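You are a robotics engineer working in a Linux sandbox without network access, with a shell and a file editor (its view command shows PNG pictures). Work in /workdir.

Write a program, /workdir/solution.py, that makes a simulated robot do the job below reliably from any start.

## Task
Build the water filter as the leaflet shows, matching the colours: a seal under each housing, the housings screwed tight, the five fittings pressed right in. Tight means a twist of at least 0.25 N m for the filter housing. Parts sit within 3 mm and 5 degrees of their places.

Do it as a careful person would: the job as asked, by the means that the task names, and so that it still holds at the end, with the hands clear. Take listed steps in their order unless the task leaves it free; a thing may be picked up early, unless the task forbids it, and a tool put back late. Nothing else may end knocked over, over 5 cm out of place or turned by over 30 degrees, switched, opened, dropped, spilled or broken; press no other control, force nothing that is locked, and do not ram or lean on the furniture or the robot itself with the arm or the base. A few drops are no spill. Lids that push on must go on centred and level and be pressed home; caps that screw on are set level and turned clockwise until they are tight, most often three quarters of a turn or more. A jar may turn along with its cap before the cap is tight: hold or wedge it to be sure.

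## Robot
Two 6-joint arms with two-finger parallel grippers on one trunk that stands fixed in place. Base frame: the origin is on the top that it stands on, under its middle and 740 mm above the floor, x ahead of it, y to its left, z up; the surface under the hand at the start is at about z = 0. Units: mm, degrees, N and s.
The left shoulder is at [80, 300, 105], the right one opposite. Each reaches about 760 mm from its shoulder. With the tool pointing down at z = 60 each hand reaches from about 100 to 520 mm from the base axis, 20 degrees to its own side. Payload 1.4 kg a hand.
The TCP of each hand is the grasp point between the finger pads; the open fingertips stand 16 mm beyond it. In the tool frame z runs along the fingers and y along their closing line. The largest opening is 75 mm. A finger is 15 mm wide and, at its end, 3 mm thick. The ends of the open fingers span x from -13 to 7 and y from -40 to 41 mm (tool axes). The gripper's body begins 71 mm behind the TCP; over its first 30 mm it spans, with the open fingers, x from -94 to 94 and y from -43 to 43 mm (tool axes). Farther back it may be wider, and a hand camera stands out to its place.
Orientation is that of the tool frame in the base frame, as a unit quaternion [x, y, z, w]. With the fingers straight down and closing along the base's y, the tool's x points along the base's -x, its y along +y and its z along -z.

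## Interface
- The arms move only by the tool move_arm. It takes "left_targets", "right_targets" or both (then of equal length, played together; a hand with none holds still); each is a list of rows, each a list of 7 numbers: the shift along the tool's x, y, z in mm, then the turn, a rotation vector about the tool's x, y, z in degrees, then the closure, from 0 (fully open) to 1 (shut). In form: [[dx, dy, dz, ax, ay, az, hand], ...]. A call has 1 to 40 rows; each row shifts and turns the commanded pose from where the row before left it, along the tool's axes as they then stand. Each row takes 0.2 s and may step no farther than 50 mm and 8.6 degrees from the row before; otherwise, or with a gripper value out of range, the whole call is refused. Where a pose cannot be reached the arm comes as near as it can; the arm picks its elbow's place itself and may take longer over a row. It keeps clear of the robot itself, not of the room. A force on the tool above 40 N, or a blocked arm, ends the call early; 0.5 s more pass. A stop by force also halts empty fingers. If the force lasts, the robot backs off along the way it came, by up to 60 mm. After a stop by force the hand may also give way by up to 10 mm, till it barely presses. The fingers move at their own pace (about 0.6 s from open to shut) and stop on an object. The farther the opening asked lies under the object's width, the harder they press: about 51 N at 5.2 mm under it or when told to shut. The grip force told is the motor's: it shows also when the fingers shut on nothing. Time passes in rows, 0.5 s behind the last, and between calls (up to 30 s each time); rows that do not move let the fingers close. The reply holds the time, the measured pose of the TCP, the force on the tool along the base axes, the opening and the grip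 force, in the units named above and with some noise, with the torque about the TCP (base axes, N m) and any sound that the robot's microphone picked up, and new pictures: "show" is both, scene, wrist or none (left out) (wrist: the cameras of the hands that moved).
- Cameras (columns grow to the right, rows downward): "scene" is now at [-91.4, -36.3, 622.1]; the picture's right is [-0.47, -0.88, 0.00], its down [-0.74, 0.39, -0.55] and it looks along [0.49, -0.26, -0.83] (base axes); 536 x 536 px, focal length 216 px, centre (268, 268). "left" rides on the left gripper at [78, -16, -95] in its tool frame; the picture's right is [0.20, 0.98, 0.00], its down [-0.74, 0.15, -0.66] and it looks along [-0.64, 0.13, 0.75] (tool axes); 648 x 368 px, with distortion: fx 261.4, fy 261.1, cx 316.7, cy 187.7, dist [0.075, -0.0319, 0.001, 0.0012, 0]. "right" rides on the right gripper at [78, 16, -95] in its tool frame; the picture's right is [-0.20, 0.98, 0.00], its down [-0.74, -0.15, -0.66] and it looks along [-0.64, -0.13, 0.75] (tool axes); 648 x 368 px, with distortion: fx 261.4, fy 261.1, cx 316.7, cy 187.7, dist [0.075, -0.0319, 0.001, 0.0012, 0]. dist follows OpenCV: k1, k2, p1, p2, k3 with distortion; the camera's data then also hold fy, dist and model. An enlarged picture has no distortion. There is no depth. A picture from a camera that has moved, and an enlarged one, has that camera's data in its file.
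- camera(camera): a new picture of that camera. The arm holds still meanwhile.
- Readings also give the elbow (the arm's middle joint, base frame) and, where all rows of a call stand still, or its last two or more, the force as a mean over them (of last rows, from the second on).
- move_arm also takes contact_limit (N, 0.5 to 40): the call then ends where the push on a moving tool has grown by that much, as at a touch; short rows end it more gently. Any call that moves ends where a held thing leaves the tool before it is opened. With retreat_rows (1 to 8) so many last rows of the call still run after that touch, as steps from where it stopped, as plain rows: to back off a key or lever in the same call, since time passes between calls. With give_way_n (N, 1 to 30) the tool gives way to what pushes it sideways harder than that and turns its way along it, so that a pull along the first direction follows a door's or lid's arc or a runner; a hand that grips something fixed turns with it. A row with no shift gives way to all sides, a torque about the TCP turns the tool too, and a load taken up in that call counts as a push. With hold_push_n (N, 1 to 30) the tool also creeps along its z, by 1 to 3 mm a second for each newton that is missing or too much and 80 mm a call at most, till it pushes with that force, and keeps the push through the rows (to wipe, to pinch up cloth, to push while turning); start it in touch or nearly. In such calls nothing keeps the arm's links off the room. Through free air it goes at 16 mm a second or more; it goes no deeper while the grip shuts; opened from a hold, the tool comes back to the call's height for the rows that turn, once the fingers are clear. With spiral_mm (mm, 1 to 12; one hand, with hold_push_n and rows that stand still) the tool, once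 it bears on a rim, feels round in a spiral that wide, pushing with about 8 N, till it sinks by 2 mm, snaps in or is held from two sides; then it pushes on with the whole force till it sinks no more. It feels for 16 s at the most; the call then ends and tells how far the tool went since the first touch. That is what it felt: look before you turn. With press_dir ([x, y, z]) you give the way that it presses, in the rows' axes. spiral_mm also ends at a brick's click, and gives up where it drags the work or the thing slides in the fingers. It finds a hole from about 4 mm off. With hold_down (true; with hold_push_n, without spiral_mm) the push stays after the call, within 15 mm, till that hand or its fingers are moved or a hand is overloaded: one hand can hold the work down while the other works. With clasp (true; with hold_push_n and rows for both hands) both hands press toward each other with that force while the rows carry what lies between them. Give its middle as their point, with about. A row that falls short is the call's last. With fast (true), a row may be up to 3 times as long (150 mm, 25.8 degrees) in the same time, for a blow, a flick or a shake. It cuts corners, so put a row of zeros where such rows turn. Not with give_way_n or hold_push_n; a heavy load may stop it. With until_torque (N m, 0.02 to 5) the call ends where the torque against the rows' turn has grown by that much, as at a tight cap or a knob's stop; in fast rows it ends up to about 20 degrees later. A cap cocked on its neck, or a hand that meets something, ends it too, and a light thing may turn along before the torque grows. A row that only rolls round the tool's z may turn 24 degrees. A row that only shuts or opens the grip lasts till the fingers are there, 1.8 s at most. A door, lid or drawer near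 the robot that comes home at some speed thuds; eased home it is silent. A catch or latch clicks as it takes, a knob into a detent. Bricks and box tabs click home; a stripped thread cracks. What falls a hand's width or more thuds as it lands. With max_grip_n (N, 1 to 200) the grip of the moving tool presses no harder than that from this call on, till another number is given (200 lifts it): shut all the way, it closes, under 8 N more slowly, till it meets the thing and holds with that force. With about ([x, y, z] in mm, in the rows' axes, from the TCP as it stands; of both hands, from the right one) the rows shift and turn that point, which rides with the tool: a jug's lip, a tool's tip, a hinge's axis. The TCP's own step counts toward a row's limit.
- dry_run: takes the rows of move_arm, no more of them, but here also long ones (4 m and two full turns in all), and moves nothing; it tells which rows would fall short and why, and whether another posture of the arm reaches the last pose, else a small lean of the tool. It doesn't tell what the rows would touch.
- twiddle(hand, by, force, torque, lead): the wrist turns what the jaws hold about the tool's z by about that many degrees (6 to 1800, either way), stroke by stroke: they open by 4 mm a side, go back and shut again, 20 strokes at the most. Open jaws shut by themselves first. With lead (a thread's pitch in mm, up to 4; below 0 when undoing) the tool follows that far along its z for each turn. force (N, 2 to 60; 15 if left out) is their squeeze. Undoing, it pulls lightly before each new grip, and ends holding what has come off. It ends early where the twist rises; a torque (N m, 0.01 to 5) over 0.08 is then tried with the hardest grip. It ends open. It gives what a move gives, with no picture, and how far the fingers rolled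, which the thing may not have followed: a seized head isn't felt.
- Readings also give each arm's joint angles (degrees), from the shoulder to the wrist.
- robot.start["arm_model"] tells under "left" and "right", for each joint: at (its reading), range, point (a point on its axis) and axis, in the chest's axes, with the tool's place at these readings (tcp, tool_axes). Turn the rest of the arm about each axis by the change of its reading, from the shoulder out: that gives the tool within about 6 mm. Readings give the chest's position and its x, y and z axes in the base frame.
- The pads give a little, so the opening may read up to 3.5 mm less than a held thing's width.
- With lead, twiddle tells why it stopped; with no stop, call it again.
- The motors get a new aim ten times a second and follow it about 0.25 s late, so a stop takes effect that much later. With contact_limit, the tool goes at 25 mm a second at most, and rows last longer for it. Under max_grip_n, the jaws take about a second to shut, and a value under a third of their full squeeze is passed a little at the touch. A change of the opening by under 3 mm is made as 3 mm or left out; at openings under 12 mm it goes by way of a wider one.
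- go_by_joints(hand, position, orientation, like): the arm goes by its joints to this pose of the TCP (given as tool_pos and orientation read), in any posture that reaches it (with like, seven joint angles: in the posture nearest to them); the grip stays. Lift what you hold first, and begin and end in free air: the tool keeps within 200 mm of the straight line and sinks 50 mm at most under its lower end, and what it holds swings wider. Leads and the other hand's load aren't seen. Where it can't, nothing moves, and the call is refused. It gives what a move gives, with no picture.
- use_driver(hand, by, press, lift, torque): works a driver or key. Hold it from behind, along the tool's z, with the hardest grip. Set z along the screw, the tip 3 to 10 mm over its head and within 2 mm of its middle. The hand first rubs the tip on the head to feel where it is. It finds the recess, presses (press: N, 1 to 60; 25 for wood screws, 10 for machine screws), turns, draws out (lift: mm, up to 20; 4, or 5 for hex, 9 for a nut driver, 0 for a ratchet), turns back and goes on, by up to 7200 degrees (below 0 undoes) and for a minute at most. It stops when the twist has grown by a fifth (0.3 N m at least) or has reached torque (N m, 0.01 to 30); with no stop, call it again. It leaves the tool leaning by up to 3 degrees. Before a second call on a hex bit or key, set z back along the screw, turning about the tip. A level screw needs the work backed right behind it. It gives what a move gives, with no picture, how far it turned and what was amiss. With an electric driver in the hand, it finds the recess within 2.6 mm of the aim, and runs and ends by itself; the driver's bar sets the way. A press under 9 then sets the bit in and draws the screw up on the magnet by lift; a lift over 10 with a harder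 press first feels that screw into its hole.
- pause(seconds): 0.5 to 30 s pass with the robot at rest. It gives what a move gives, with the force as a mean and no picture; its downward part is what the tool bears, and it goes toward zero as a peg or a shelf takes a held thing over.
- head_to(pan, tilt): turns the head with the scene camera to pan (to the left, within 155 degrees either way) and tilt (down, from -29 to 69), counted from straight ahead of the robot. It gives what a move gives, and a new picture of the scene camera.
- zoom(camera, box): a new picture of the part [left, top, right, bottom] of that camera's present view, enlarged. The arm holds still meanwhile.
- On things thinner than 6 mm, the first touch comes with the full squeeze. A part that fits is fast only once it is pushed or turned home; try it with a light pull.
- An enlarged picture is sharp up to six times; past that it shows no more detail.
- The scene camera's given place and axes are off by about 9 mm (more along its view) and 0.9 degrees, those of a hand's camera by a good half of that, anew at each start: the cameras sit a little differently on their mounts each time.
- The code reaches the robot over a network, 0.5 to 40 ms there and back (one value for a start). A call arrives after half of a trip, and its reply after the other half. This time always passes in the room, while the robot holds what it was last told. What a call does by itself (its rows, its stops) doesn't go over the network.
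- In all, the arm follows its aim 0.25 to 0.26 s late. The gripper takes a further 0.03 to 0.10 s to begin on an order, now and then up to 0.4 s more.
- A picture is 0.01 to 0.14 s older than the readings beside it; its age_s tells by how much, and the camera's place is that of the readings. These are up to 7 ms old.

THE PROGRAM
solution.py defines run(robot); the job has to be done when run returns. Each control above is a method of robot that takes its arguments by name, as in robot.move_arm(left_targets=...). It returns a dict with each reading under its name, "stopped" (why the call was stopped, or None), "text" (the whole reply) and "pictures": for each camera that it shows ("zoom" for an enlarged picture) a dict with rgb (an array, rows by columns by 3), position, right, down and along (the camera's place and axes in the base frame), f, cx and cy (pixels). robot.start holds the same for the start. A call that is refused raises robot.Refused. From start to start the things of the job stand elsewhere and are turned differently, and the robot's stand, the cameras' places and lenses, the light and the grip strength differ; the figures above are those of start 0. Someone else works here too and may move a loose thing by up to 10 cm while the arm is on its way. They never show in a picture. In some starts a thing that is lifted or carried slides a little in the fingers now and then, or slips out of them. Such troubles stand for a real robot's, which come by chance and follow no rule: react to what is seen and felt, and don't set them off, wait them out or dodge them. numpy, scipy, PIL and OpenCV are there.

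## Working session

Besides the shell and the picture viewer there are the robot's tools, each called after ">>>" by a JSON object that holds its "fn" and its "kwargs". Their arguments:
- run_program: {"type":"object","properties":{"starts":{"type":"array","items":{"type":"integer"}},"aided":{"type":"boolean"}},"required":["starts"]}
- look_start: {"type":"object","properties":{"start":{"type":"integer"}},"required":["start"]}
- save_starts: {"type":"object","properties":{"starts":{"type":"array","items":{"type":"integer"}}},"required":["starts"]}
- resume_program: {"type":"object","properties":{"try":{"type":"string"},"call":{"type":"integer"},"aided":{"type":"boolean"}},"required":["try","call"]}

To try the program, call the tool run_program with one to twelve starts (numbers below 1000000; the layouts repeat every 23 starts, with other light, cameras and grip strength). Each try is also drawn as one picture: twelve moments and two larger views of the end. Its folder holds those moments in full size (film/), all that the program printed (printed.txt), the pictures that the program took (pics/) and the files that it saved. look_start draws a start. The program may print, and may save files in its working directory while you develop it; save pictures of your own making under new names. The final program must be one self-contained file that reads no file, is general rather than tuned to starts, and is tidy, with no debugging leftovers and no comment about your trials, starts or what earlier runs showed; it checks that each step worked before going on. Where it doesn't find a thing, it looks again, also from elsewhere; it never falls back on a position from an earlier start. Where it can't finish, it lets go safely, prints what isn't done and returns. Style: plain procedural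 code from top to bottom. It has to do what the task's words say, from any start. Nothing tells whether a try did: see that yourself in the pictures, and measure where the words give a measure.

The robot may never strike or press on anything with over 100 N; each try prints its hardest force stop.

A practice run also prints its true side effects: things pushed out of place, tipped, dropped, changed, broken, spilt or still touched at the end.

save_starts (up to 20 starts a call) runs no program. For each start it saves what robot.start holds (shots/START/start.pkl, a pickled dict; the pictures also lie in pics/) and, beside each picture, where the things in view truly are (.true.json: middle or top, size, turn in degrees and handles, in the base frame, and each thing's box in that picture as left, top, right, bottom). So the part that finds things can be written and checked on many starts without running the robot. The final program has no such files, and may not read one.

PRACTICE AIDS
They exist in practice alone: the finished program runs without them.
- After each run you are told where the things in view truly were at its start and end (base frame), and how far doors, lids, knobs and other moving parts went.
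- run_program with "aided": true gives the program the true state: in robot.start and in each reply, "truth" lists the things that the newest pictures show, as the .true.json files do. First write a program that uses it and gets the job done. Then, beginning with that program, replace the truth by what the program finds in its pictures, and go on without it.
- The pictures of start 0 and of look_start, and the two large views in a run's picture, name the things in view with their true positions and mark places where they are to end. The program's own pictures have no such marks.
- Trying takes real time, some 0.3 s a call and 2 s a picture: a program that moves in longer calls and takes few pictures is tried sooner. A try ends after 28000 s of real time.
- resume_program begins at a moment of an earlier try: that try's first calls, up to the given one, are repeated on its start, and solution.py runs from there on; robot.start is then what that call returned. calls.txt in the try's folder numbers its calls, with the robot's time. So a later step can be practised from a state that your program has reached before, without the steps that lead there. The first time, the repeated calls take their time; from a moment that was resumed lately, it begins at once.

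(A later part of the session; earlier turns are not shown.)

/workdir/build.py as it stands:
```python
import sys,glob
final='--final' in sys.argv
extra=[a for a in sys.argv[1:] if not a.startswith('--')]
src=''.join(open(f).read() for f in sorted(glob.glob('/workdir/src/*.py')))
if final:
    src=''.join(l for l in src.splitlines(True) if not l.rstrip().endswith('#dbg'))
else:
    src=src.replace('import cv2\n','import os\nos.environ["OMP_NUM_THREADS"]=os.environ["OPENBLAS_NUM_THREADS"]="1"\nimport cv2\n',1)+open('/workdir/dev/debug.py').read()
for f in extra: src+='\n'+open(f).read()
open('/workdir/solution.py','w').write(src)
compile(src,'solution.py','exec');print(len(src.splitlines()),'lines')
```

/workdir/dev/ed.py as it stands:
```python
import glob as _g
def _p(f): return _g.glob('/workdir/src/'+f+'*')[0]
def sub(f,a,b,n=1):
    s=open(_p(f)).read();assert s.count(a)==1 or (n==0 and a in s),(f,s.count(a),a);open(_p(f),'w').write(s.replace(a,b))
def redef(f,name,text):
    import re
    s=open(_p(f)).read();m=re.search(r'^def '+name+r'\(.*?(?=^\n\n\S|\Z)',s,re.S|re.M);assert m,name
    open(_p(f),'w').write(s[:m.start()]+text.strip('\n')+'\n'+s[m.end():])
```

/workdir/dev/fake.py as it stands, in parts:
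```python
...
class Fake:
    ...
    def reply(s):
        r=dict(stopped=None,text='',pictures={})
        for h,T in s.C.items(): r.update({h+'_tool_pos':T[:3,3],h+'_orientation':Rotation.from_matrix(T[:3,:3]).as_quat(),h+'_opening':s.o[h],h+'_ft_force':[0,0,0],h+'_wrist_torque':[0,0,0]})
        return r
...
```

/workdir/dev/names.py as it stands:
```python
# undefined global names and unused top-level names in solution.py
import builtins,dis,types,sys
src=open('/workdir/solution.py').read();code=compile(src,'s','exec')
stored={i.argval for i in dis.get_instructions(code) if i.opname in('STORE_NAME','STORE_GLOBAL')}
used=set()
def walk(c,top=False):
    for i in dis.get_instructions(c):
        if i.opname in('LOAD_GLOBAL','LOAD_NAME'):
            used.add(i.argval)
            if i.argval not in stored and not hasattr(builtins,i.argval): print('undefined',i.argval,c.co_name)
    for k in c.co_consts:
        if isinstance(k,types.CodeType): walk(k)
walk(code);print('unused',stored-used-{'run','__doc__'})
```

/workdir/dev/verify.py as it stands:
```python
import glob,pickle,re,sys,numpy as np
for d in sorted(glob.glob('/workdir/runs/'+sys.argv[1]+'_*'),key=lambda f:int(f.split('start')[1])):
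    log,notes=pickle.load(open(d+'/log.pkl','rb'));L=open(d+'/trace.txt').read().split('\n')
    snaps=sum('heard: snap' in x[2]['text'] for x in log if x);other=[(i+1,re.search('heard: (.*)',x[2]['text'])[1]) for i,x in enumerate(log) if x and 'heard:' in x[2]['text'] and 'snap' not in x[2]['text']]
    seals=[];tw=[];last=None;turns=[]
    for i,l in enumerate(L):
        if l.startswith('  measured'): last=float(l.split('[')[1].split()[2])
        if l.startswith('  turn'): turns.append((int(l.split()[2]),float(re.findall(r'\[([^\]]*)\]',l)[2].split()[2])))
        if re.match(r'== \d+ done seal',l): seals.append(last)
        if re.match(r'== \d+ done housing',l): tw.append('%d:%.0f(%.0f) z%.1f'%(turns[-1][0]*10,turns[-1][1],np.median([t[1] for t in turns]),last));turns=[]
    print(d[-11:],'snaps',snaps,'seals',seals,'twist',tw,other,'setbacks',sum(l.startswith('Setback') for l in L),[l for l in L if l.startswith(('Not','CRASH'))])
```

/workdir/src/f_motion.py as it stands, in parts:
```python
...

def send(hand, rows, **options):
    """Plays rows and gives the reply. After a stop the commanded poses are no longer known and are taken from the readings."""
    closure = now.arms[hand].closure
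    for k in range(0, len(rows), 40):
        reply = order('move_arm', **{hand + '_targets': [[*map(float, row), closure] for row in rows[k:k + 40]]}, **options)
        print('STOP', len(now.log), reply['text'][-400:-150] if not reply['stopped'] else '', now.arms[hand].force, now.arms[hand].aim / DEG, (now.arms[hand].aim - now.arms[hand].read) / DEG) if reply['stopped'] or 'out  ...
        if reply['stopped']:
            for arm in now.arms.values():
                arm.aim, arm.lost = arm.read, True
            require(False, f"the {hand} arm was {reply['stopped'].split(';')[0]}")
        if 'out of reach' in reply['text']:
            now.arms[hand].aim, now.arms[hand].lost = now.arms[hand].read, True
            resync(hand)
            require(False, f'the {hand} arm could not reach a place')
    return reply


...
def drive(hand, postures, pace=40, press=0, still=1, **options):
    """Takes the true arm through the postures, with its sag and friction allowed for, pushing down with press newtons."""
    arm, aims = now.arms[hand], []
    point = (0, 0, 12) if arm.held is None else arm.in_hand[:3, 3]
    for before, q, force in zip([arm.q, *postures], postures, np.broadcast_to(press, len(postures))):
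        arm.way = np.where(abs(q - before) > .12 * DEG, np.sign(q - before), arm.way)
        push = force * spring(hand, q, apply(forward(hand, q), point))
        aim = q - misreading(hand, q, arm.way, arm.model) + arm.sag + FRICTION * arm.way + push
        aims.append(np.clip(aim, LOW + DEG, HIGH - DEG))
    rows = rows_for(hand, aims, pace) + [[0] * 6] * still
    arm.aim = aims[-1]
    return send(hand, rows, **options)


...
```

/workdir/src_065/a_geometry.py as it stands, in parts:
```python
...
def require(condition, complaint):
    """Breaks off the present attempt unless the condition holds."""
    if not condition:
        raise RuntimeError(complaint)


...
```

```bash
cd /workdir && cat > /tmp/e.py <<'E'
exec(open('/workdir/dev/ed.py').read())
sub('f',"""            require(False, f'the {hand} arm could not reach a place')
    return reply
""","""            require(False, f'the {hand} arm could not reach a place')
""")
sub('f',"Plays rows and gives the reply. After a stop","Plays rows. After a stop")
sub('f',"    return send(hand, rows, **options)\n","    send(hand, rows, **options)\n")
E
python /tmp/e.py; python build.py && python dev/names.py; rm -rf src_066; cp -r src src_066
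```

```text
2553 lines
unused {'restore'}
```

>>> {"fn": "run_program", "kwargs": {"starts": [109,110,111,112,113,114,115,116,117,118,119,120]}}

```text
start 109: the program ran to its end; ended at 2231 s after 964 calls; force stops 0; side effects: none; picture: runs/066_start109/film.png
truly, at the start (base frame, mm): filter base middle [251.0, -321.0, 27.0], turned -90.0 degrees; seal ring middle [406.0, -244.0, 19.0], turned 90.0 degrees; sediment cartridge middle [309.0, -139.0, 48.0], turned 54.0 degrees; seal ring middle [406.0, -331.0, 19.0], turned 90.0 degrees; carbon cartridge middle [243.0, -85.0, 48.0], turned -174.0 degrees; seal ring middle [405.0, -418.0, 19.0], turned 90.0 degrees; resin cartridge middle [486.0, -28.0, 48.0], turned 80.0 degrees; filter housing middle [120.0, -129.0, 28.0], turned 21.0 degrees; filter housing middle [325.0, -24.0, 53.0], turned 93.0 degrees; filter housing middle [406.0, -29.0, 53.0], turned 80.0 degrees; inlet elbow middle [435.0, -609.0, 8.0], turned -5.0 degrees; pressure gauge middle [58.0, -428.0, 19.0], turned 107.0 degrees; drain bung middle [506.0, -437.0, 11.0], turned -103.0 degrees; tap knob middle [516.0, -576.0, 15.0], turned -139.0 degrees; swan spout middle [247.0, -561.0, 75.0], turned -91.0 degrees; seal board middle [406.0, -331.0, 9.0], turned -90.0 degrees
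truly, at the end (base frame, mm): filter base middle [228.0, -410.0, 39.0], turned -79.0 degrees; seal ring middle [257.0, -404.0, 45.0], turned 10.0 degrees; sediment cartridge middle [239.0, -314.0, 82.0], turned 102.0 degrees; seal ring middle [274.0, -489.0, 53.0], turned 141.0 degrees; carbon cartridge middle [256.0, -399.0, 90.0], turned 67.0 degrees; seal ring middle [241.0, -319.0, 37.0], turned 69.0 degrees; resin cartridge middle [273.0, -484.0, 98.0], turned -110.0 degrees; filter housing middle [256.0, -399.0, 101.0], turned 41.0 degrees; filter housing middle [273.0, -484.0, 109.0], turned 83.0 degrees; filter housing middle [239.0, -314.0, 92.0], turned 103.0 degrees; inlet elbow middle [154.0, -313.0, 55.0], turned -80.0 degrees; pressure gauge middle [172.0, -364.0, 59.0], turned 12.0 degrees; drain bung middle [182.0, -417.0, 62.0], turned 93.0 degrees; tap knob middle [516.0, -576.0, 15.0], turned -139.0 degrees; swan spout middle [185.0, -539.0, 125.0], turned -44.0 degrees
the spout is not to be seen
the spout is not to be seen
the spout is not to be seen
the right arm could not reach a place
the spout is not to be seen
the spout is not to be seen
Not done: the spout at the grey seat
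 calls 964 cpu 414

start 110: the program ran to its end; ended at 2317 s after 1007 calls; force stops 0; side effects: none; picture: runs/066_start110/film.png
truly, at the start (base frame, mm): filter base middle [302.0, -126.0, 27.0], turned -92.0 degrees; seal ring middle [428.0, 12.0, 19.0], turned 92.0 degrees; sediment cartridge middle [160.0, 182.0, 48.0], turned -54.0 degrees; seal ring middle [431.0, -75.0, 19.0], turned 92.0 degrees; carbon cartridge middle [158.0, -59.0, 48.0], turned 118.0 degrees; seal ring middle [434.0, -162.0, 19.0], turned 92.0 degrees; resin cartridge middle [158.0, -141.0, 48.0], turned 61.0 degrees; filter housing middle [157.0, 98.0, 28.0], turned -3.0 degrees; filter housing middle [331.0, 147.0, 28.0], turned 8.0 degrees; filter housing middle [471.0, 137.0, 28.0], turned 54.0 degrees; inlet elbow middle [388.0, -415.0, 8.0], turned 110.0 degrees; pressure gauge middle [503.0, -76.0, 19.0], turned -76.0 degrees; drain bung middle [217.0, -320.0, 11.0], turned -127.0 degrees; swan spout middle [296.0, -357.0, 75.0], turned -92.0 degrees; pilot nozzle middle [398.0, 300.0, 38.0], turned 90.0 degrees; flame probe middle [398.0, 258.0, 38.0], turned 90.0 degrees
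truly, at the end (base frame, mm): filter base middle [302.0, -126.0, 27.0], turned -91.0 degrees; sediment cartridge middle [333.0, -39.0, 78.0], turned -176.0 degrees; seal ring middle [333.0, -40.0, 33.0], turned 128.0 degrees; carbon cartridge middle [331.0, -127.0, 78.0], turned 93.0 degrees; seal ring middle [331.0, -127.0, 32.0], turned 153.0 degrees; resin cartridge middle [330.0, -213.0, 78.0], turned 44.0 degrees; filter housing middle [334.0, -40.0, 88.0], turned 158.0 degrees; filter housing middle [332.0, -127.0, 88.0], turned -129.0 degrees; filter housing middle [330.0, -213.0, 88.0], turned 127.0 degrees; inlet elbow middle [251.0, -17.0, 54.0], turned -91.0 degrees; pressure gauge middle [257.0, -71.0, 52.0], turned -75.0 degrees; drain bung middle [256.0, -125.0, 49.0], turned 131.0 degrees; tap knob middle [254.0, -179.0, 52.0], turned 74.0 degrees; swan spout middle [226.0, -232.0, 101.0], turned -90.0 degrees
the housing has caught on the cartridge
the housing has to be brought in anew
the housing has slid in the fingers
the housing has to be brought in anew
the housing has caught on the cartridge
the housing has to be brought in anew
 calls 1007 cpu 340

start 111: the program ran to its end; ended at 2099 s after 939 calls; force stops 0; side effects: none; picture: runs/066_start111/film.png
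truly, at the start (base frame, mm): filter base middle [195.0, -144.0, 27.0], turned 166.0 degrees; seal ring middle [417.0, -2.0, 19.0], turned 90.0 degrees; sediment cartridge middle [176.0, 22.0, 48.0], turned 154.0 degrees; seal ring middle [417.0, -89.0, 19.0], turned 90.0 degrees; carbon cartridge middle [387.0, 164.0, 48.0], turned 34.0 degrees; seal ring middle [416.0, -176.0, 19.0], turned 90.0 degrees; resin cartridge middle [300.0, 159.0, 48.0], turned 28.0 degrees; filter housing middle [101.0, 103.0, 28.0], turned -11.0 degrees; filter housing middle [378.0, 93.0, 53.0], turned 85.0 degrees; filter housing middle [497.0, 187.0, 28.0], turned 171.0 degrees; inlet elbow middle [192.0, -312.0, 8.0], turned -101.0 degrees; pressure gauge middle [522.0, -430.0, 19.0], turned 148.0 degrees; drain bung middle [509.0, -362.0, 11.0], turned 176.0 degrees; tap knob middle [493.0, -168.0, 15.0], turned 175.0 degrees; swan spout middle [240.0, -365.0, 75.0], turned -85.0 degrees; pilot nozzle middle [398.0, 300.0, 38.0], turned 90.0 degrees
truly, at the end (base frame, mm): filter base middle [194.0, -143.0, 27.0], turned 166.0 degrees; seal ring middle [101.0, -151.0, 32.0], turned -69.0 degrees; sediment cartridge middle [270.0, -193.0, 78.0], turned 173.0 degrees; seal ring middle [186.0, -172.0, 32.0], turned -105.0 degrees; carbon cartridge middle [187.0, -171.0, 78.0], turned 43.0 degrees; seal ring middle [271.0, -194.0, 32.0], turned 9.0 degrees; resin cartridge middle [102.0, -150.0, 78.0], turned -37.0 degrees; filter housing middle [186.0, -172.0, 88.0], turned 93.0 degrees; filter housing middle [271.0, -193.0, 88.0], turned 74.0 degrees; filter housing middle [102.0, -151.0, 88.0], turned 91.0 degrees; inlet elbow middle [311.0, -117.0, 54.0], turned 167.0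 degrees; pressure gauge middle [257.0, -111.0, 52.0], turned 124.0 degrees; drain bung middle [205.0, -98.0, 49.0], turned 47.0 degrees; tap knob middle [152.0, -85.0, 52.0], turned 45.0 degrees; swan spout middle [106.0, -45.0, 101.0], turned 167.0 degrees
the bung is not pressed home
the elbow has not turned
the elbow has not turned
 calls 939 cpu 301

start 112: the program ran to its end; ended at 2210 s after 969 calls; force stops 0; side effects: none; picture: runs/066_start112/film.png
truly, at the start (base frame, mm): filter base middle [293.0, -217.0, 27.0], turned -92.0 degrees; seal ring middle [414.0, -133.0, 19.0], turned 94.0 degrees; sediment cartridge middle [223.0, 31.0, 48.0], turned -177.0 degrees; seal ring middle [419.0, -220.0, 19.0], turned 94.0 degrees; carbon cartridge middle [155.0, -246.0, 48.0], turned -150.0 degrees; seal ring middle [425.0, -307.0, 19.0], turned 94.0 degrees; resin cartridge middle [98.0, -164.0, 48.0], turned 58.0 degrees; filter housing middle [102.0, 108.0, 28.0], turned -76.0 degrees; filter housing middle [335.0, -11.0, 28.0], turned -12.0 degrees; filter housing middle [481.0, 42.0, 28.0], turned 113.0 degrees; inlet elbow middle [346.0, -531.0, 8.0], turned -156.0 degrees; pressure gauge middle [503.0, -197.0, 19.0], turned 180.0 degrees; tap knob middle [457.0, -506.0, 15.0], turned 122.0 degrees; swan spout middle [259.0, -460.0, 75.0], turned -88.0 degrees; spark plug middle [398.0, 242.0, 38.0], turned 90.0 degrees; pilot nozzle middle [398.0, 200.0, 38.0], turned 90.0 degrees
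truly, at the end (base frame, mm): filter base middle [291.0, -217.0, 27.0], turned -92.0 degrees; sediment cartridge middle [324.0, -131.0, 78.0], turned -162.0 degrees; seal ring middle [324.0, -132.0, 32.0], turned -160.0 degrees; carbon cartridge middle [321.0, -218.0, 78.0], turned 119.0 degrees; resin cartridge middle [319.0, -305.0, 78.0], turned 10.0 degrees; filter housing middle [324.0, -131.0, 88.0], turned 47.0 degrees; filter housing middle [321.0, -218.0, 88.0], turned -159.0 degrees; filter housing middle [319.0, -305.0, 88.0], turned -149.0 degrees; inlet elbow middle [241.0, -108.0, 54.0], turned -91.0 degrees; pressure gauge middle [247.0, -162.0, 52.0], turned -171.0 degrees; drain bung middle [245.0, -216.0, 50.0], turned 167.0 degrees; tap knob middle [244.0, -270.0, 52.0], turned 119.0 degrees; swan spout middle [215.0, -323.0, 101.0], turned -93.0 degrees
the housing has slid in the fingers
the housing has to be brought in anew
the housing has caught on the cartridge
the housing has to be brought in anew
the elbow cannot be reached
the fingers missed the elbow
 calls 969 cpu 336

start 113: the program ran to its end; ended at 1937 s after 898 calls; force stops 0; side effects: none; picture: runs/066_start113/film.png
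truly, at the start (base frame, mm): filter base middle [287.0, -206.0, 27.0], turned -87.0 degrees; seal ring middle [426.0, -128.0, 19.0], turned 90.0 degrees; sediment cartridge middle [106.0, -177.0, 48.0], turned -109.0 degrees; seal ring middle [426.0, -215.0, 19.0], turned 90.0 degrees; carbon cartridge middle [473.0, -55.0, 48.0], turned 138.0 degrees; seal ring middle [426.0, -302.0, 19.0], turned 90.0 degrees; resin cartridge middle [508.0, -203.0, 48.0], turned 112.0 degrees; filter housing middle [134.0, 83.0, 28.0], turned 51.0 degrees; filter housing middle [318.0, 25.0, 53.0], turned 103.0 degrees; filter housing middle [451.0, 25.0, 28.0], turned 172.0 degrees; inlet elbow middle [494.0, -529.0, 8.0], turned -8.0 degrees; pressure gauge middle [505.0, -295.0, 19.0], turned -16.0 degrees; drain bung middle [171.0, -183.0, 11.0], turned -51.0 degrees; swan spout middle [206.0, -496.0, 75.0], turned -84.0 degrees; spark plug middle [398.0, 242.0, 38.0], turned 90.0 degrees; pilot nozzle middle [398.0, 200.0, 38.0], turned 90.0 degrees
truly, at the end (base frame, mm): filter base middle [287.0, -206.0, 27.0], turned -87.0 degrees; sediment cartridge middle [312.0, -118.0, 78.0], turned -101.0 degrees; seal ring middle [321.0, -292.0, 32.0], turned 16.0 degrees; carbon cartridge middle [316.0, -204.0, 78.0], turned 107.0 degrees; resin cartridge middle [321.0, -292.0, 78.0], turned -136.0 degrees; filter housing middle [321.0, -291.0, 88.0], turned 71.0 degrees; filter housing middle [312.0, -118.0, 88.0], turned 83.0 degrees; filter housing middle [317.0, -205.0, 88.0], turned 61.0 degrees; inlet elbow middle [228.0, -101.0, 54.0], turned -88.0 degrees; pressure gauge middle [238.0, -154.0, 52.0], turned 21.0 degrees; drain bung middle [241.0, -208.0, 49.0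], turned 112.0 degrees; tap knob middle [243.0, -262.0, 52.0], turned 153.0 degrees; swan spout middle [218.0, -317.0, 101.0], turned -87.0 degrees
the right arm was stopped in row 10 (right hand): the held thing left the tool
the seal has slipped out
something is in the way of the seal
the seal has to be brought in anew
something is in the way of the seal
the seal has to be brought in anew
 calls 898 cpu 262

start 114: the program ran to its end; ended at 1838 s after 838 calls; force stops 0; side effects: none; picture: runs/066_start114/film.png
truly, at the start (base frame, mm): filter base middle [293.0, -115.0, 27.0], turned -90.0 degrees; seal ring middle [426.0, -28.0, 19.0], turned 90.0 degrees; sediment cartridge middle [138.0, -73.0, 48.0], turned 131.0 degrees; seal ring middle [426.0, -115.0, 19.0], turned 90.0 degrees; carbon cartridge middle [512.0, 23.0, 48.0], turned 30.0 degrees; seal ring middle [426.0, -202.0, 19.0], turned 90.0 degrees; resin cartridge middle [273.0, 86.0, 48.0], turned -132.0 degrees; filter housing middle [144.0, 61.0, 28.0], turned -22.0 degrees; filter housing middle [362.0, 106.0, 28.0], turned 146.0 degrees; filter housing middle [475.0, 154.0, 28.0], turned 40.0 degrees; inlet elbow middle [499.0, -261.0, 8.0], turned -90.0 degrees; pressure gauge middle [609.0, -357.0, 19.0], turned -109.0 degrees; drain bung middle [494.0, -111.0, 11.0], turned -88.0 degrees; tap knob middle [413.0, -408.0, 15.0], turned -66.0 degrees; swan spout middle [258.0, -360.0, 75.0], turned -90.0 degrees; pilot nozzle middle [398.0, 300.0, 38.0], turned 90.0 degrees
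truly, at the end (base frame, mm): filter base middle [293.0, -115.0, 27.0], turned -90.0 degrees; seal ring middle [323.0, -202.0, 33.0], turned 64.0 degrees; sediment cartridge middle [323.0, -28.0, 78.0], turned 93.0 degrees; carbon cartridge middle [323.0, -115.0, 78.0], turned 6.0 degrees; seal ring middle [323.0, -29.0, 33.0], turned -150.0 degrees; resin cartridge middle [322.0, -202.0, 78.0], turned 177.0 degrees; filter housing middle [323.0, -202.0, 88.0], turned -117.0 degrees; filter housing middle [323.0, -28.0, 88.0], turned 58.0 degrees; filter housing middle [323.0, -115.0, 88.0], turned -146.0 degrees; inlet elbow middle [240.0, -7.0, 54.0], turned -90.0 degrees; pressure gauge middle [247.0, -61.0, 52.0], turned -128.0 degrees; drain bung middle [247.0, -115.0, 49.0], turned -175.0 degrees; tap knob middle [247.0, -169.0, 52.0], turned -179.0 degrees; swan spout middle [220.0, -223.0, 101.0], turned -89.0 degrees
the right arm was stopped in row 4 (right hand): the held thing left the tool
 calls 838 cpu 220

start 115: the program ran to its end; ended at 1977 s after 904 calls; force stops 0; side effects: none; picture: runs/066_start115/film.png
truly, at the start (base frame, mm): filter base middle [293.0, -329.0, 27.0], turned -89.0 degrees; seal ring middle [426.0, -228.0, 19.0], turned 90.0 degrees; sediment cartridge middle [390.0, -115.0, 48.0], turned 70.0 degrees; seal ring middle [426.0, -315.0, 19.0], turned 90.0 degrees; carbon cartridge middle [463.0, -138.0, 48.0], turned -157.0 degrees; seal ring middle [426.0, -402.0, 19.0], turned 90.0 degrees; resin cartridge middle [214.0, -130.0, 48.0], turned -51.0 degrees; filter housing middle [68.0, -138.0, 28.0], turned -34.0 degrees; filter housing middle [285.0, -32.0, 28.0], turned 89.0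 degrees; filter housing middle [495.0, -49.0, 53.0], turned 114.0 degrees; inlet elbow middle [468.0, -449.0, 8.0], turned 57.0 degrees; pressure gauge middle [588.0, -579.0, 19.0], turned -166.0 degrees; tap knob middle [164.0, -310.0, 15.0], turned 177.0 degrees; swan spout middle [258.0, -560.0, 75.0], turned -90.0 degrees; jet manifold middle [430.0, 300.0, 13.0], turned -90.0 degrees; seal board middle [426.0, -315.0, 9.0], turned -90.0 degrees
truly, at the end (base frame, mm): filter base middle [289.0, -329.0, 27.0], turned -87.0 degrees; sediment cartridge middle [314.0, -241.0, 78.0], turned 62.0 degrees; carbon cartridge middle [318.0, -328.0, 78.0], turned 109.0 degrees; resin cartridge middle [323.0, -414.0, 78.0], turned -102.0 degrees; filter housing middle [319.0, -328.0, 88.0], turned -114.0 degrees; filter housing middle [314.0, -241.0, 88.0], turned 167.0 degrees; filter housing middle [324.0, -414.0, 88.0], turned 51.0 degrees; inlet elbow middle [229.0, -225.0, 54.0], turned -87.0 degrees; pressure gauge middle [240.0, -278.0, 52.0], turned -83.0 degrees; drain bung middle [243.0, -332.0, 49.0], turned 132.0 degrees; tap knob middle [246.0, -386.0, 52.0], turned 94.0 degrees; swan spout middle [222.0, -443.0, 102.0], turned -84.0 degrees
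 calls 904 cpu 238

start 116: the program ran to its end; ended at 2094 s after 905 calls; force stops 0; side effects: none; picture: runs/066_start116/film.png
truly, at the start (base frame, mm): filter base middle [293.0, -115.0, 27.0], turned -90.0 degrees; seal ring middle [426.0, -28.0, 19.0], turned 90.0 degrees; sediment cartridge middle [80.0, -90.0, 48.0], turned 79.0 degrees; seal ring middle [426.0, -115.0, 19.0], turned 90.0 degrees; carbon cartridge middle [501.0, -214.0, 48.0], turned 77.0 degrees; seal ring middle [426.0, -202.0, 19.0], turned 90.0 degrees; resin cartridge middle [510.0, -76.0, 48.0], turned 26.0 degrees; filter housing middle [281.0, 70.0, 28.0], turned 170.0 degrees; filter housing middle [237.0, 186.0, 53.0], turned 96.0 degrees; filter housing middle [449.0, 120.0, 28.0], turned -97.0 degrees; inlet elbow middle [519.0, -154.0, 8.0], turned 31.0 degrees; drain bung middle [514.0, -5.0, 11.0], turned -12.0 degrees; tap knob middle [623.0, -351.0, 15.0], turned 110.0 degrees; swan spout middle [242.0, -347.0, 75.0], turned -99.0 degrees; pilot nozzle middle [398.0, 300.0, 38.0], turned 90.0 degrees; flame probe middle [398.0, 258.0, 38.0], turned 90.0 degrees
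truly, at the end (base frame, mm): filter base middle [293.0, -115.0, 27.0], turned -90.0 degrees; sediment cartridge middle [323.0, -28.0, 78.0], turned -84.0 degrees; seal ring middle [323.0, -202.0, 32.0], turned -20.0 degrees; carbon cartridge middle [323.0, -114.0, 78.0], turned 96.0 degrees; resin cartridge middle [324.0, -202.0, 78.0], turned -37.0 degrees; filter housing middle [323.0, -115.0, 88.0], turned 170.0 degrees; filter housing middle [323.0, -28.0, 88.0], turned 71.0 degrees; filter housing middle [323.0, -202.0, 88.0], turned -157.0 degrees; inlet elbow middle [240.0, -7.0, 54.0], turned -91.0 degrees; pressure gauge middle [247.0, -61.0, 52.0], turned 90.0 degrees; drain bung middle [247.0, -115.0, 49.0], turned 142.0 degrees; tap knob middle [247.0, -169.0, 52.0], turned 134.0 degrees; swan spout middle [220.0, -223.0, 101.0], turned -89.0 degrees
a place is out of reach
 calls 905 cpu 373

start 117: the program ran to its end; ended at 2137 s after 933 calls; force stops 0; side effects: none; picture: runs/066_start117/film.png
truly, at the start (base frame, mm): filter base middle [293.0, -315.0, 27.0], turned -90.0 degrees; seal ring middle [427.0, -156.0, 19.0], turned 92.0 degrees; sediment cartridge middle [250.0, -124.0, 48.0], turned 71.0 degrees; seal ring middle [429.0, -243.0, 19.0], turned 92.0 degrees; carbon cartridge middle [511.0, -309.0, 48.0], turned -162.0 degrees; seal ring middle [432.0, -330.0, 19.0], turned 92.0 degrees; resin cartridge middle [515.0, -100.0, 48.0], turned -167.0 degrees; filter housing middle [133.0, -130.0, 28.0], turned -65.0 degrees; filter housing middle [286.0, -32.0, 28.0], turned -10.0 degrees; filter housing middle [493.0, -13.0, 28.0], turned 9.0 degrees; inlet elbow middle [198.0, -611.0, 8.0],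 turned -175.0 degrees; drain bung middle [176.0, -519.0, 11.0], turned 175.0 degrees; tap knob middle [433.0, -598.0, 12.0], turned 39.0 degrees; swan spout middle [288.0, -579.0, 75.0], turned -83.0 degrees; jet manifold middle [430.0, 300.0, 13.0], turned -90.0 degrees; seal board middle [429.0, -243.0, 9.0], turned -88.0 degrees
truly, at the end (base frame, mm): filter base middle [291.0, -315.0, 27.0], turned -89.0 degrees; sediment cartridge middle [320.0, -228.0, 78.0], turned 62.0 degrees; carbon cartridge middle [321.0, -314.0, 78.0], turned 133.0 degrees; seal ring middle [320.0, -228.0, 32.0], turned 86.0 degrees; resin cartridge middle [322.0, -402.0, 78.0], turned 155.0 degrees; filter housing middle [322.0, -402.0, 88.0], turned -162.0 degrees; filter housing middle [321.0, -315.0, 88.0], turned -179.0 degrees; filter housing middle [320.0, -228.0, 88.0], turned -170.0 degrees; inlet elbow middle [236.0, -208.0, 54.0], turned -91.0 degrees; pressure gauge middle [245.0, -261.0, 52.0], turned 64.0 degrees; drain bung middle [245.0, -315.0, 49.0], turned 166.0 degrees; tap knob middle [246.0, -370.0, 52.0], turned 74.0 degrees; swan spout middle [220.0, -423.0, 102.0], turned -89.0 degrees
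the right arm was stopped in row 4 (right hand): the held thing left the tool
the fingers missed the orange
the base has moved
 calls 933 cpu 300

start 118: the program ran to its end; ended at 1814 s after 845 calls; force stops 0; side effects: none; picture: runs/066_start118/film.png
truly, at the start (base frame, mm): filter base middle [293.0, -165.0, 27.0], turned -90.0 degrees; seal ring middle [417.0, -74.0, 19.0], turned 89.0 degrees; sediment cartridge middle [160.0, -147.0, 48.0], turned -81.0 degrees; seal ring middle [414.0, -161.0, 19.0], turned 89.0 degrees; carbon cartridge middle [406.0, -3.0, 48.0], turned -75.0 degrees; seal ring middle [412.0, -248.0, 19.0], turned 89.0 degrees; resin cartridge middle [487.0, 49.0, 48.0], turned 32.0 degrees; filter housing middle [226.0, 73.0, 28.0], turned -140.0 degrees; filter housing middle [354.0, 91.0, 53.0], turned 104.0 degrees; filter housing middle [491.0, 158.0, 28.0], turned 145.0 degrees; inlet elbow middle [285.0, -457.0, 8.0], turned 59.0 degrees; drain bung middle [350.0, -469.0, 11.0], turned -59.0 degrees; tap knob middle [396.0, -312.0, 15.0], turned -93.0 degrees; swan spout middle [258.0, -410.0, 75.0], turned -90.0 degrees; spark plug middle [398.0, 292.0, 38.0], turned 90.0 degrees; pilot nozzle middle [398.0, 250.0, 38.0], turned 90.0 degrees
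truly, at the end (base frame, mm): filter base middle [293.0, -165.0, 27.0], turned -90.0 degrees; seal ring middle [322.0, -252.0, 32.0], turned -169.0 degrees; sediment cartridge middle [323.0, -78.0, 78.0], turned -56.0 degrees; seal ring middle [323.0, -79.0, 32.0], turned -155.0 degrees; carbon cartridge middle [324.0, -165.0, 78.0], turned -95.0 degrees; seal ring middle [323.0, -165.0, 32.0], turned -166.0 degrees; resin cartridge middle [323.0, -253.0, 78.0], turned 5.0 degrees; filter housing middle [323.0, -165.0, 88.0], turned -120.0 degrees; filter housing middle [323.0, -78.0, 88.0], turned 103.0 degrees; filter housing middle [323.0, -252.0, 88.0], turned -116.0 degrees; inlet elbow middle [240.0, -57.0, 54.0], turned -90.0 degrees; pressure gauge middle [247.0, -111.0, 52.0], turned -4.0 degrees; drain bung middle [247.0, -165.0, 49.0], turned 145.0 degrees; tap knob middle [247.0, -219.0, 52.0], turned 120.0 degrees; swan spout middle [219.0, -273.0, 101.0], turned -90.0 degrees
the elbow did not come along
 calls 845 cpu 222

start 119: the program ran to its end; ended at 1974 s after 919 calls; force stops 0; side effects: none; picture: runs/066_start119/film.png
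truly, at the start (base frame, mm): filter base middle [284.0, -103.0, 27.0], turned 89.0 degrees; seal ring middle [418.0, -38.0, 19.0], turned 89.0 degrees; sediment cartridge middle [545.0, 181.0, 48.0], turned -142.0 degrees; seal ring middle [416.0, -125.0, 19.0], turned 89.0 degrees; carbon cartridge middle [499.0, -107.0, 48.0], turned 161.0 degrees; seal ring middle [415.0, -212.0, 19.0], turned 89.0 degrees; resin cartridge middle [150.0, -27.0, 48.0], turned -9.0 degrees; filter housing middle [148.0, 107.0, 28.0], turned 104.0 degrees; filter housing middle [328.0, 110.0, 28.0], turned -114.0 degrees; filter housing middle [445.0, 140.0, 28.0], turned -94.0 degrees; inlet elbow middle [505.0, -200.0, 8.0], turned 85.0 degrees; pressure gauge middle [431.0, -371.0, 19.0], turned -4.0 degrees; drain bung middle [424.0, -299.0, 11.0], turned 35.0 degrees; swan spout middle [133.0, -378.0, 75.0], turned -84.0 degrees; pilot nozzle middle [398.0, 300.0, 38.0], turned 90.0 degrees; flame probe middle [398.0, 258.0, 38.0], turned 90.0 degrees
truly, at the end (base frame, mm): filter base middle [284.0, -103.0, 27.0], turned 89.0 degrees; sediment cartridge middle [252.0, -189.0, 78.0], turned 138.0 degrees; carbon cartridge middle [253.0, -102.0, 78.0], turned -178.0 degrees; seal ring middle [256.0, -14.0, 32.0], turned 30.0 degrees; resin cartridge middle [255.0, -16.0, 78.0], turned 48.0 degrees; filter housing middle [254.0, -102.0, 88.0], turned 175.0 degrees; filter housing middle [252.0, -189.0, 88.0], turned -125.0 degrees; filter housing middle [256.0, -15.0, 88.0], turned 164.0 degrees; inlet elbow middle [335.0, -212.0, 54.0], turned 89.0 degrees; pressure gauge middle [329.0, -157.0, 52.0], turned 49.0 degrees; drain bung middle [330.0, -104.0, 49.0],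 turned -57.0 degrees; tap knob middle [331.0, -50.0, 53.0], turned -151.0 degrees; swan spout middle [360.0, 4.0, 101.0], turned 91.0 degrees
the seal has slid in the fingers
the seal has to be brought in anew
something is in the way of the seal
the seal has to be brought in anew
the right arm was stopped in row 7 (right hand): the held thing left the tool
the housing has slipped out
 calls 919 cpu 253

start 120: the program ran to its end; ended at 2012 s after 913 calls; force stops 0; side effects: none; picture: runs/066_start120/film.png
truly, at the start (base frame, mm): filter base middle [302.0, -221.0, 27.0], turned -89.0 degrees; seal ring middle [423.0, -127.0, 19.0], turned 90.0 degrees; sediment cartridge middle [432.0, -39.0, 48.0], turned 92.0 degrees; seal ring middle [424.0, -214.0, 19.0], turned 90.0 degrees; carbon cartridge middle [500.0, -153.0, 48.0], turned 125.0 degrees; seal ring middle [425.0, -301.0, 19.0], turned 90.0 degrees; resin cartridge middle [280.0, 93.0, 48.0], turned 108.0 degrees; filter housing middle [145.0, 2.0, 28.0], turned -35.0 degrees; filter housing middle [277.0, 0.0, 53.0], turned 99.0 degrees; filter housing middle [412.0, 86.0, 28.0], turned -4.0 degrees; inlet elbow middle [362.0, -510.0, 8.0], turned -51.0 degrees; pressure gauge middle [485.0, -396.0, 19.0], turned 123.0 degrees; drain bung middle [134.0, -187.0, 11.0], turned -53.0 degrees; tap knob middle [506.0, -222.0, 15.0], turned -31.0 degrees; swan spout middle [124.0, -494.0, 75.0], turned -83.0 degrees; spark plug middle [398.0, 242.0, 38.0], turned 90.0 degrees
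truly, at the end (base frame, mm): filter base middle [302.0, -222.0, 27.0], turned -89.0 degrees; seal ring middle [331.0, -221.0, 32.0], turned 127.0 degrees; sediment cartridge middle [330.0, -135.0, 78.0], turned 9.0 degrees; seal ring middle [332.0, -308.0, 32.0], turned -113.0 degrees; carbon cartridge middle [332.0, -222.0, 78.0], turned -111.0 degrees; seal ring middle [331.0, -134.0, 32.0], turned 23.0 degrees; resin cartridge middle [333.0, -309.0, 78.0], turned -27.0 degrees; filter housing middle [332.0, -221.0, 88.0], turned -101.0 degrees; filter housing middle [330.0, -134.0, 88.0], turned 39.0 degrees; filter housing middle [333.0, -308.0, 88.0], turned -137.0 degrees; inlet elbow middle [246.0, -115.0, 54.0], turned -89.0 degrees; pressure gauge middle [255.0, -168.0, 52.0], turned 177.0 degrees; drain bung middle [256.0, -222.0, 49.0], turned 119.0 degrees; tap knob middle [257.0, -276.0, 52.0], turned 153.0 degrees; swan spout middle [230.0, -331.0, 101.0], turned -88.0 degrees
the right arm was stopped in row 5 (right hand): the held thing left the tool
the right arm was stopped in row 5 (right hand): the held thing left the tool
the seal has slipped out
 calls 913 cpu 277
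```

```bash
cd /workdir; grep -n "" runs/066_start109/trace.txt | sed -n '/done elbow/,$p' | cut -c1-230 | head -110
```

```text
485:== 739 done elbow cpu 232 t 1646
486:PLAN 740 spout 13.0 right [ 251.5 -568.3   32.3]   [ 0.3  0.  -1. ] [-14.5  -0.   57.1] [-26.3   0.   -9.5]
487:  seen 744 spout 0.57 0.28 [ 252.1 -567.3   32.4] [0.6 0.9 0.1] [-0.1 -0.   1. ] -0.5
488:  at 746 [ 0.5 -0.2 -0.3] [ 3.3 -0.9 -0.1]
489:  grip 747 8.1 9.4 [ 0.6 -0.2 -0.4] [ 3.9 -1.4  0.1]
490:  held 750 0.68 [ 1.9 -0.   0.7] 1.1 8.1
491:  drawn 750 4.5 0.89 [ 255.7 -566.7   -4.9]
492:  held 751 0.69 [ 0.  0. -0.] 0.0 8.1
493:SEAT 751 spout 12.6 165
494:== 751 held spout cpu 243 t 1682
495:  held 753 0.71 [-0.6 -0.2 -0.7] 0.9 8.1
496:  off 753 base 0.67 [ 0.8 -0.5  0.8] [-2.7 -1.4 27.6] [1.7 0.6] [ 0.4 -3.6  1. ]
497:  held 755 0.71 [-0.   0.1  0. ] 0.0 8.1
498:  off 755 base 0.66 [ 0.4 -1.   0.7] [ 0.2 -0.1 21.9] [0.9 0.1] [ 1.1 -0.2  1.6]
499:  held 759 0.72 [ 0.  -0.1 -0. ] 0.0 8.1
500:  off 759 base 0.62 [-1.1 -2.2 -1. ] [-0.2 -0.3  4.7] [0.2 0.2] [-1.6  0.7 12.1]
501:  push 760 16 False [-0.4  0.4 -2. ] [-0.4 -0.4 18.8]
502:  push 761 20 False [-1.8  0.7  1. ] [ 0.4  1.1 18. ]
503:  push 762 25 True [-2.   1.2  1.5] [ 0.7  0.6 19.1]
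504:  measured 766 0.64 base 0.48 [ -0.3  -0.2   0.2   1.2   0.8 164.1] False
505:  measured 768 0.61 base 0.69 [  0.1   0.2   0.3  -0.   -1.  162.5] True
506:== 768 mounted spout cpu 249 t 1722
507:  measured 769 0.60 base 0.69 [  0.1   0.2   0.5   0.1  -0.8 162.6] True
508:STROKE 769 5.9 right [-0.5  0.  -0.9] [96.7 -0.  97.4] [  0.  -86.5]
509:  measured 780 0.56 base 0.00 [-0.1 -0.2 -0.2 -0.4  0.5 77.8] False
510:  measured 782 0.49 base 0.68 [  0.   -0.   -1.5  -0.5   0.4 100.6] True
511:STROKE 782 12.1 right [ 0.5  0.  -0.9] [-14.5   0.   33.1] [  0.  -27.6]
512:  measured 792 0.15 base 0.24 [ 0.1  0.5 12.4  1.2 -0.6 33.2] False
513:  travel 794 7.1 [-0.1  2.7 -0.5]
514:  measured 795 0.20 base 0.22 [-0.   0.   5.8 -0.   0.  93.6] True
515:  measured 797 0.23 base 0.28 [ 0.  -0.1  1.1 -0.3  0.2 94.9] True
516:  drift 798 [-0.1 -2.   5.7 -2.4  0.1  0.2]
517:  measured 801 0.22 base 0.35 [ -0.    0.1  -1.4   0.1   0.1 -27.5] True
518:Setback: the spout is not to be seen
519:   at 801 ['complete', 'align']
520:  measured 802 0.18 base 0.34 [ 0.1 -0.2  5.2 -0.5  0.2 92.1] True
521:  measured 804 0.19 base 0.21 [-0.  -0.1 -0.3 -0.4  0.1 22.9] True
522:  travel 805 7.1 [ 1.4 -4.5  1.5]
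523:  measured 806 0.22 base 0.24 [  0.1  -0.   -1.2  -0.1  -0.3 -15.1] True
524:  measured 808 0.22 base 0.34 [  0.1  -0.1  12.4  -0.2  -0.2 -36.1] True
525:Setback: the spout is not to be seen
526:   at 808 ['complete', 'align']
527:  measured 809 0.20 base 0.28 [ 0.  -0.1  7.  -0.2  0.1 93.8] True
528:  measured 811 0.19 base 0.20 [-0.   0.2  1.1  0.4 -0.3 75.6] True
529:  travel 812 7.6 [  3.2 -10.5   2.3]
530:  measured 813 0.30 base 0.37 [  0.1   0.3  10.6  -0.5   0.3 100.6] True
531:  measured 815 0.31 base 0.35 [ -0.1   0.   -1.5   0.2  -0.1 105.4] True
532:Setback: the spout is not to be seen
533:   at 815 ['complete', 'align']
534:  measured 816 0.22 base 0.24 [ 0.  -0.   0.8 -0.1  0.  93.1] True
535:  travel 817 7.3 [-0.7 -0.1 -0.5]
536:  measured 818 0.58 base 0.43 [ 0.   0.2 -0.   0.4 -0.5 85.5] True
537:STROKE 818 14.0 right [ 0.6  0.  -0.8] [-18.6  -0.   30.2] [  0.  -19.1]
538:STOP 826 56.6, 52.2, 56.4]
539:right_elbow: [60.0, -290.1, 366.8]
540:right hand out of reach, approached as far as the arm can: row 1 (row 1: the arm can't take that pose from this posture; short by 0.0 mm and 7.0 degrees)
541:right joints allow a turn about the tool's  [0.4 0.3 0.4] [-93.   -6.4  50.9  59.7  36.4  58.1] [-2.1  0.1  1.7  3.1 -1.4  1.7]
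542:Setback: the right arm could not reach a place
543:   at 827 ['complete', 'align', 'grip', 'send']
544:  measured 829 0.23 base 0.15 [-0.   0.2 15.1  0.5 -0.2 45.7] False
545:  travel 831 7.0 [ 0.1  0.8 -0.2]
546:  measured 832 0.25 base 0.21 [ -0.1   0.1  11.2   0.3  -0.1 131.2] True
547:  measured 834 0.20 base 0.16 [  0.1  -0.    4.8   0.1  -0.2 -51.4] True
548:  travel 835 7.8 [ 2.7 -5.3  0.6]
549:  measured 836 0.20 base 0.18 [  0.1  -0.1   3.6  -0.1  -0.4 -39.6] True
550:Setback: the spout is not to be seen
551:   at 836 ['complete', 'align']
552:  measured 838 0.14 base 0.13 [ 0.  -0.1  6.  -0.3  0.1 78.2] True
553:  measured 840 0.24 base 0.22 [  0.2  -0.2  11.5  -0.9   0.4 128.9] True
554:  measured 842 0.23 base 0.11 [ -0.   -0.1   6.9  -0.4  -0.  -34. ] True
555:  measured 844 0.23 base 0.14 [  0.1   0.1   4.2   0.4  -0.1 -52.5] True
556:Setback: the spout is not to be seen
557:   at 844 ['complete', 'align']
558:  measured 845 0.41 base 0.41 [ 0.1 -0.   6.8 -0.  -0.  87. ] True
559:  travel 846 8.1 [ 2.1 -5.1  0.8]
560:  measured 847 0.21 base 0.18 [ -0.   -0.1  11.   -0.2   0.1 -12.2] True
561:  measured 849 0.55 base 0.38 [-0.  -0.2 -0.6 -0.5  0.5 92.5] True
562:STROKE 849 14.4 right [-0.5  0.  -0.9] [96.7 -0.  97.4] [  0.  -18.6]
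563:  measured 860 0.20 base 0.00 [-0.  -0.2 -1.  -0.3  0.4 83.6] False
564:  measured 862 0.19 base 0.24 [-0.   0.1 11.2  0.3 -0.2 82. ] True
565:  measured 864 0.16 base 0.22 [  0.    0.1  -1.5   0.3   0.  -45.8] True
566:  measured 867 0.22 base 0.20 [  0.   -0.1   5.3  -0.2   0.2 124.7] True
567:Setback: the spout is not to be seen
568:   at 867 ['complete', 'align']
569:  measured 868 0.21 base 0.19 [ 0.   0.   6.3  0.1 -0.  72.9] True
570:  measured 870 0.18 base 0.19 [ 0.  -0.   1.1 -0.  -0.  81. ] True
571:  travel 871 9.6 [ 0.  -1.8 -0.5]
572:  measured 872 0.25 base 0.08 [ 0.   0.  12.5 -0.1  0.  85.2] True
573:  measured 874 0.29 base 0.18 [ -0.1   0.2  -1.1   0.4   0.5 -57.5] True
574:Setback: the spout is not to be seen
575:   at 874 ['complete', 'align']
576:  measured 875 0.19 base 0.17 [ -0.1   0.2  -0.5   0.7  -0.5 121.2] True
577:  travel 876 8.5 [ 1.5 -5.4  0.9]
578:  measured 877 0.26 base 0.21 [  0.1  -0.1  -0.2  -0.4   0.2 119.8] True
579:  travel 878 8.5 [-0.3  2.1 -3. ]
580:  measured 879 0.20 base 0.22 [  0.1  -0.2   8.2  -0.6  -0.4 -15.5] True
581:  measured 881 0.22 base 0.22 [ 0.1 -0.1 -2.3 -0.5 -0.1 75.6] True
582:Setback: the spout is not to be seen
583:   at 881 ['complete', 'align']
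584:  measured 882 0.22 base 0.18 [ 0.1 -0.1 -0.3 -0.3  0.  75.6] True
585:  travel 883 8.7 [ 1.4 -4.9 -0.1]
586:  measured 884 0.26 base 0.29 [ -0.    0.    7.    0.   -0.  134.9] True
587:  measured 886 0.26 base 0.13 [  0.1  -0.1   5.1  -0.1  -0.3 -13.6] True
588:  measured 888 0.23 base 0.17 [ -0.    0.1  10.3   0.3   0.1 -24.3] True
589:Setback: the spout is not to be seen
590:   at 888 ['complete', 'align']
591:  measured 889 0.23 base 0.17 [ 0.1 -0.2 -0.6 -0.8  0.  75.9] True
592:  measured 891 0.20 base 0.17 [  0.1  -0.1  -1.   -0.4   0.2 131.9] True
593:  measured 893 0.21 base 0.30 [ 0.   0.2  5.4  0.3 -0.3 83.5] True
594:  travel 894 7.7 [ 3.9 -5.7  2.4]
```

```bash
cd /workdir && python dev/verify.py 066 | cut -c1-260
```

```text
66_start109 snaps 4 seals [1.1, 1.4, 1.5] twist ['1090:56(9) z4.6', '1100:89(9) z3.7', '1090:71(8) z4.0'] [] setbacks 21 ['Not done: the spout at the grey seat', 'Not done: the knob at the green seat', 'Not done: the elbow at the blue seat']
66_start110 snaps 5 seals [0.7, 0.7, 1.2] twist ['1090:46(9) z6.1', '1090:68(9) z4.7', '1090:54(8) z3.9'] [] setbacks 6 []
66_start111 snaps 5 seals [1.0, 1.0, 0.7] twist ['1090:52(8) z3.4', '1090:47(8) z3.8', '1090:88(10) z4.8'] [] setbacks 3 []
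66_start112 snaps 5 seals [1.5, 2.0, 1.3] twist ['1090:59(9) z4.2', '1110:79(9) z3.3', '1090:73(8) z3.4'] [] setbacks 9 []
66_start113 snaps 5 seals [0.9, 1.6, 1.7] twist ['1090:47(9) z5.4', '1090:67(8) z3.9', '1110:80(8) z2.9'] [] setbacks 8 []
66_start114 snaps 5 seals [0.4, 1.1, 0.8] twist ['1090:44(9) z4.4', '1090:44(8) z4.5', '1100:73(8) z4.4'] [] setbacks 1 []
66_start115 snaps 5 seals [1.7, 1.3, 1.6] twist ['1100:97(8) z4.5', '1090:78(9) z4.2', '1100:107(10) z3.3'] [] setbacks 0 []
66_start116 snaps 5 seals [1.3, 1.7, 1.7] twist ['1090:61(8) z4.6', '1090:45(8) z4.0', '1090:62(8) z3.6'] [] setbacks 1 []
66_start117 snaps 5 seals [1.5, 1.2, 1.2] twist ['1110:70(8) z3.9', '1100:88(8) z4.9', '1090:55(9) z3.9'] [] setbacks 3 []
66_start118 snaps 5 seals [0.8, 0.8, 1.3] twist ['1090:71(10) z4.6', '1090:56(8) z3.6', '1110:60(8) z4.3'] [] setbacks 1 []
66_start119 snaps 5 seals [0.6, 1.0, 1.0] twist ['1100:96(10) z5.7', '1090:82(9) z5.2', '1100:53(10) z4.2'] [] setbacks 6 []
66_start120 snaps 5 seals [1.3, 1.6, 1.4] twist ['1090:94(9) z4.3', '1100:88(9) z4.2', '1100:83(9) z3.9'] [] setbacks 3 []
```

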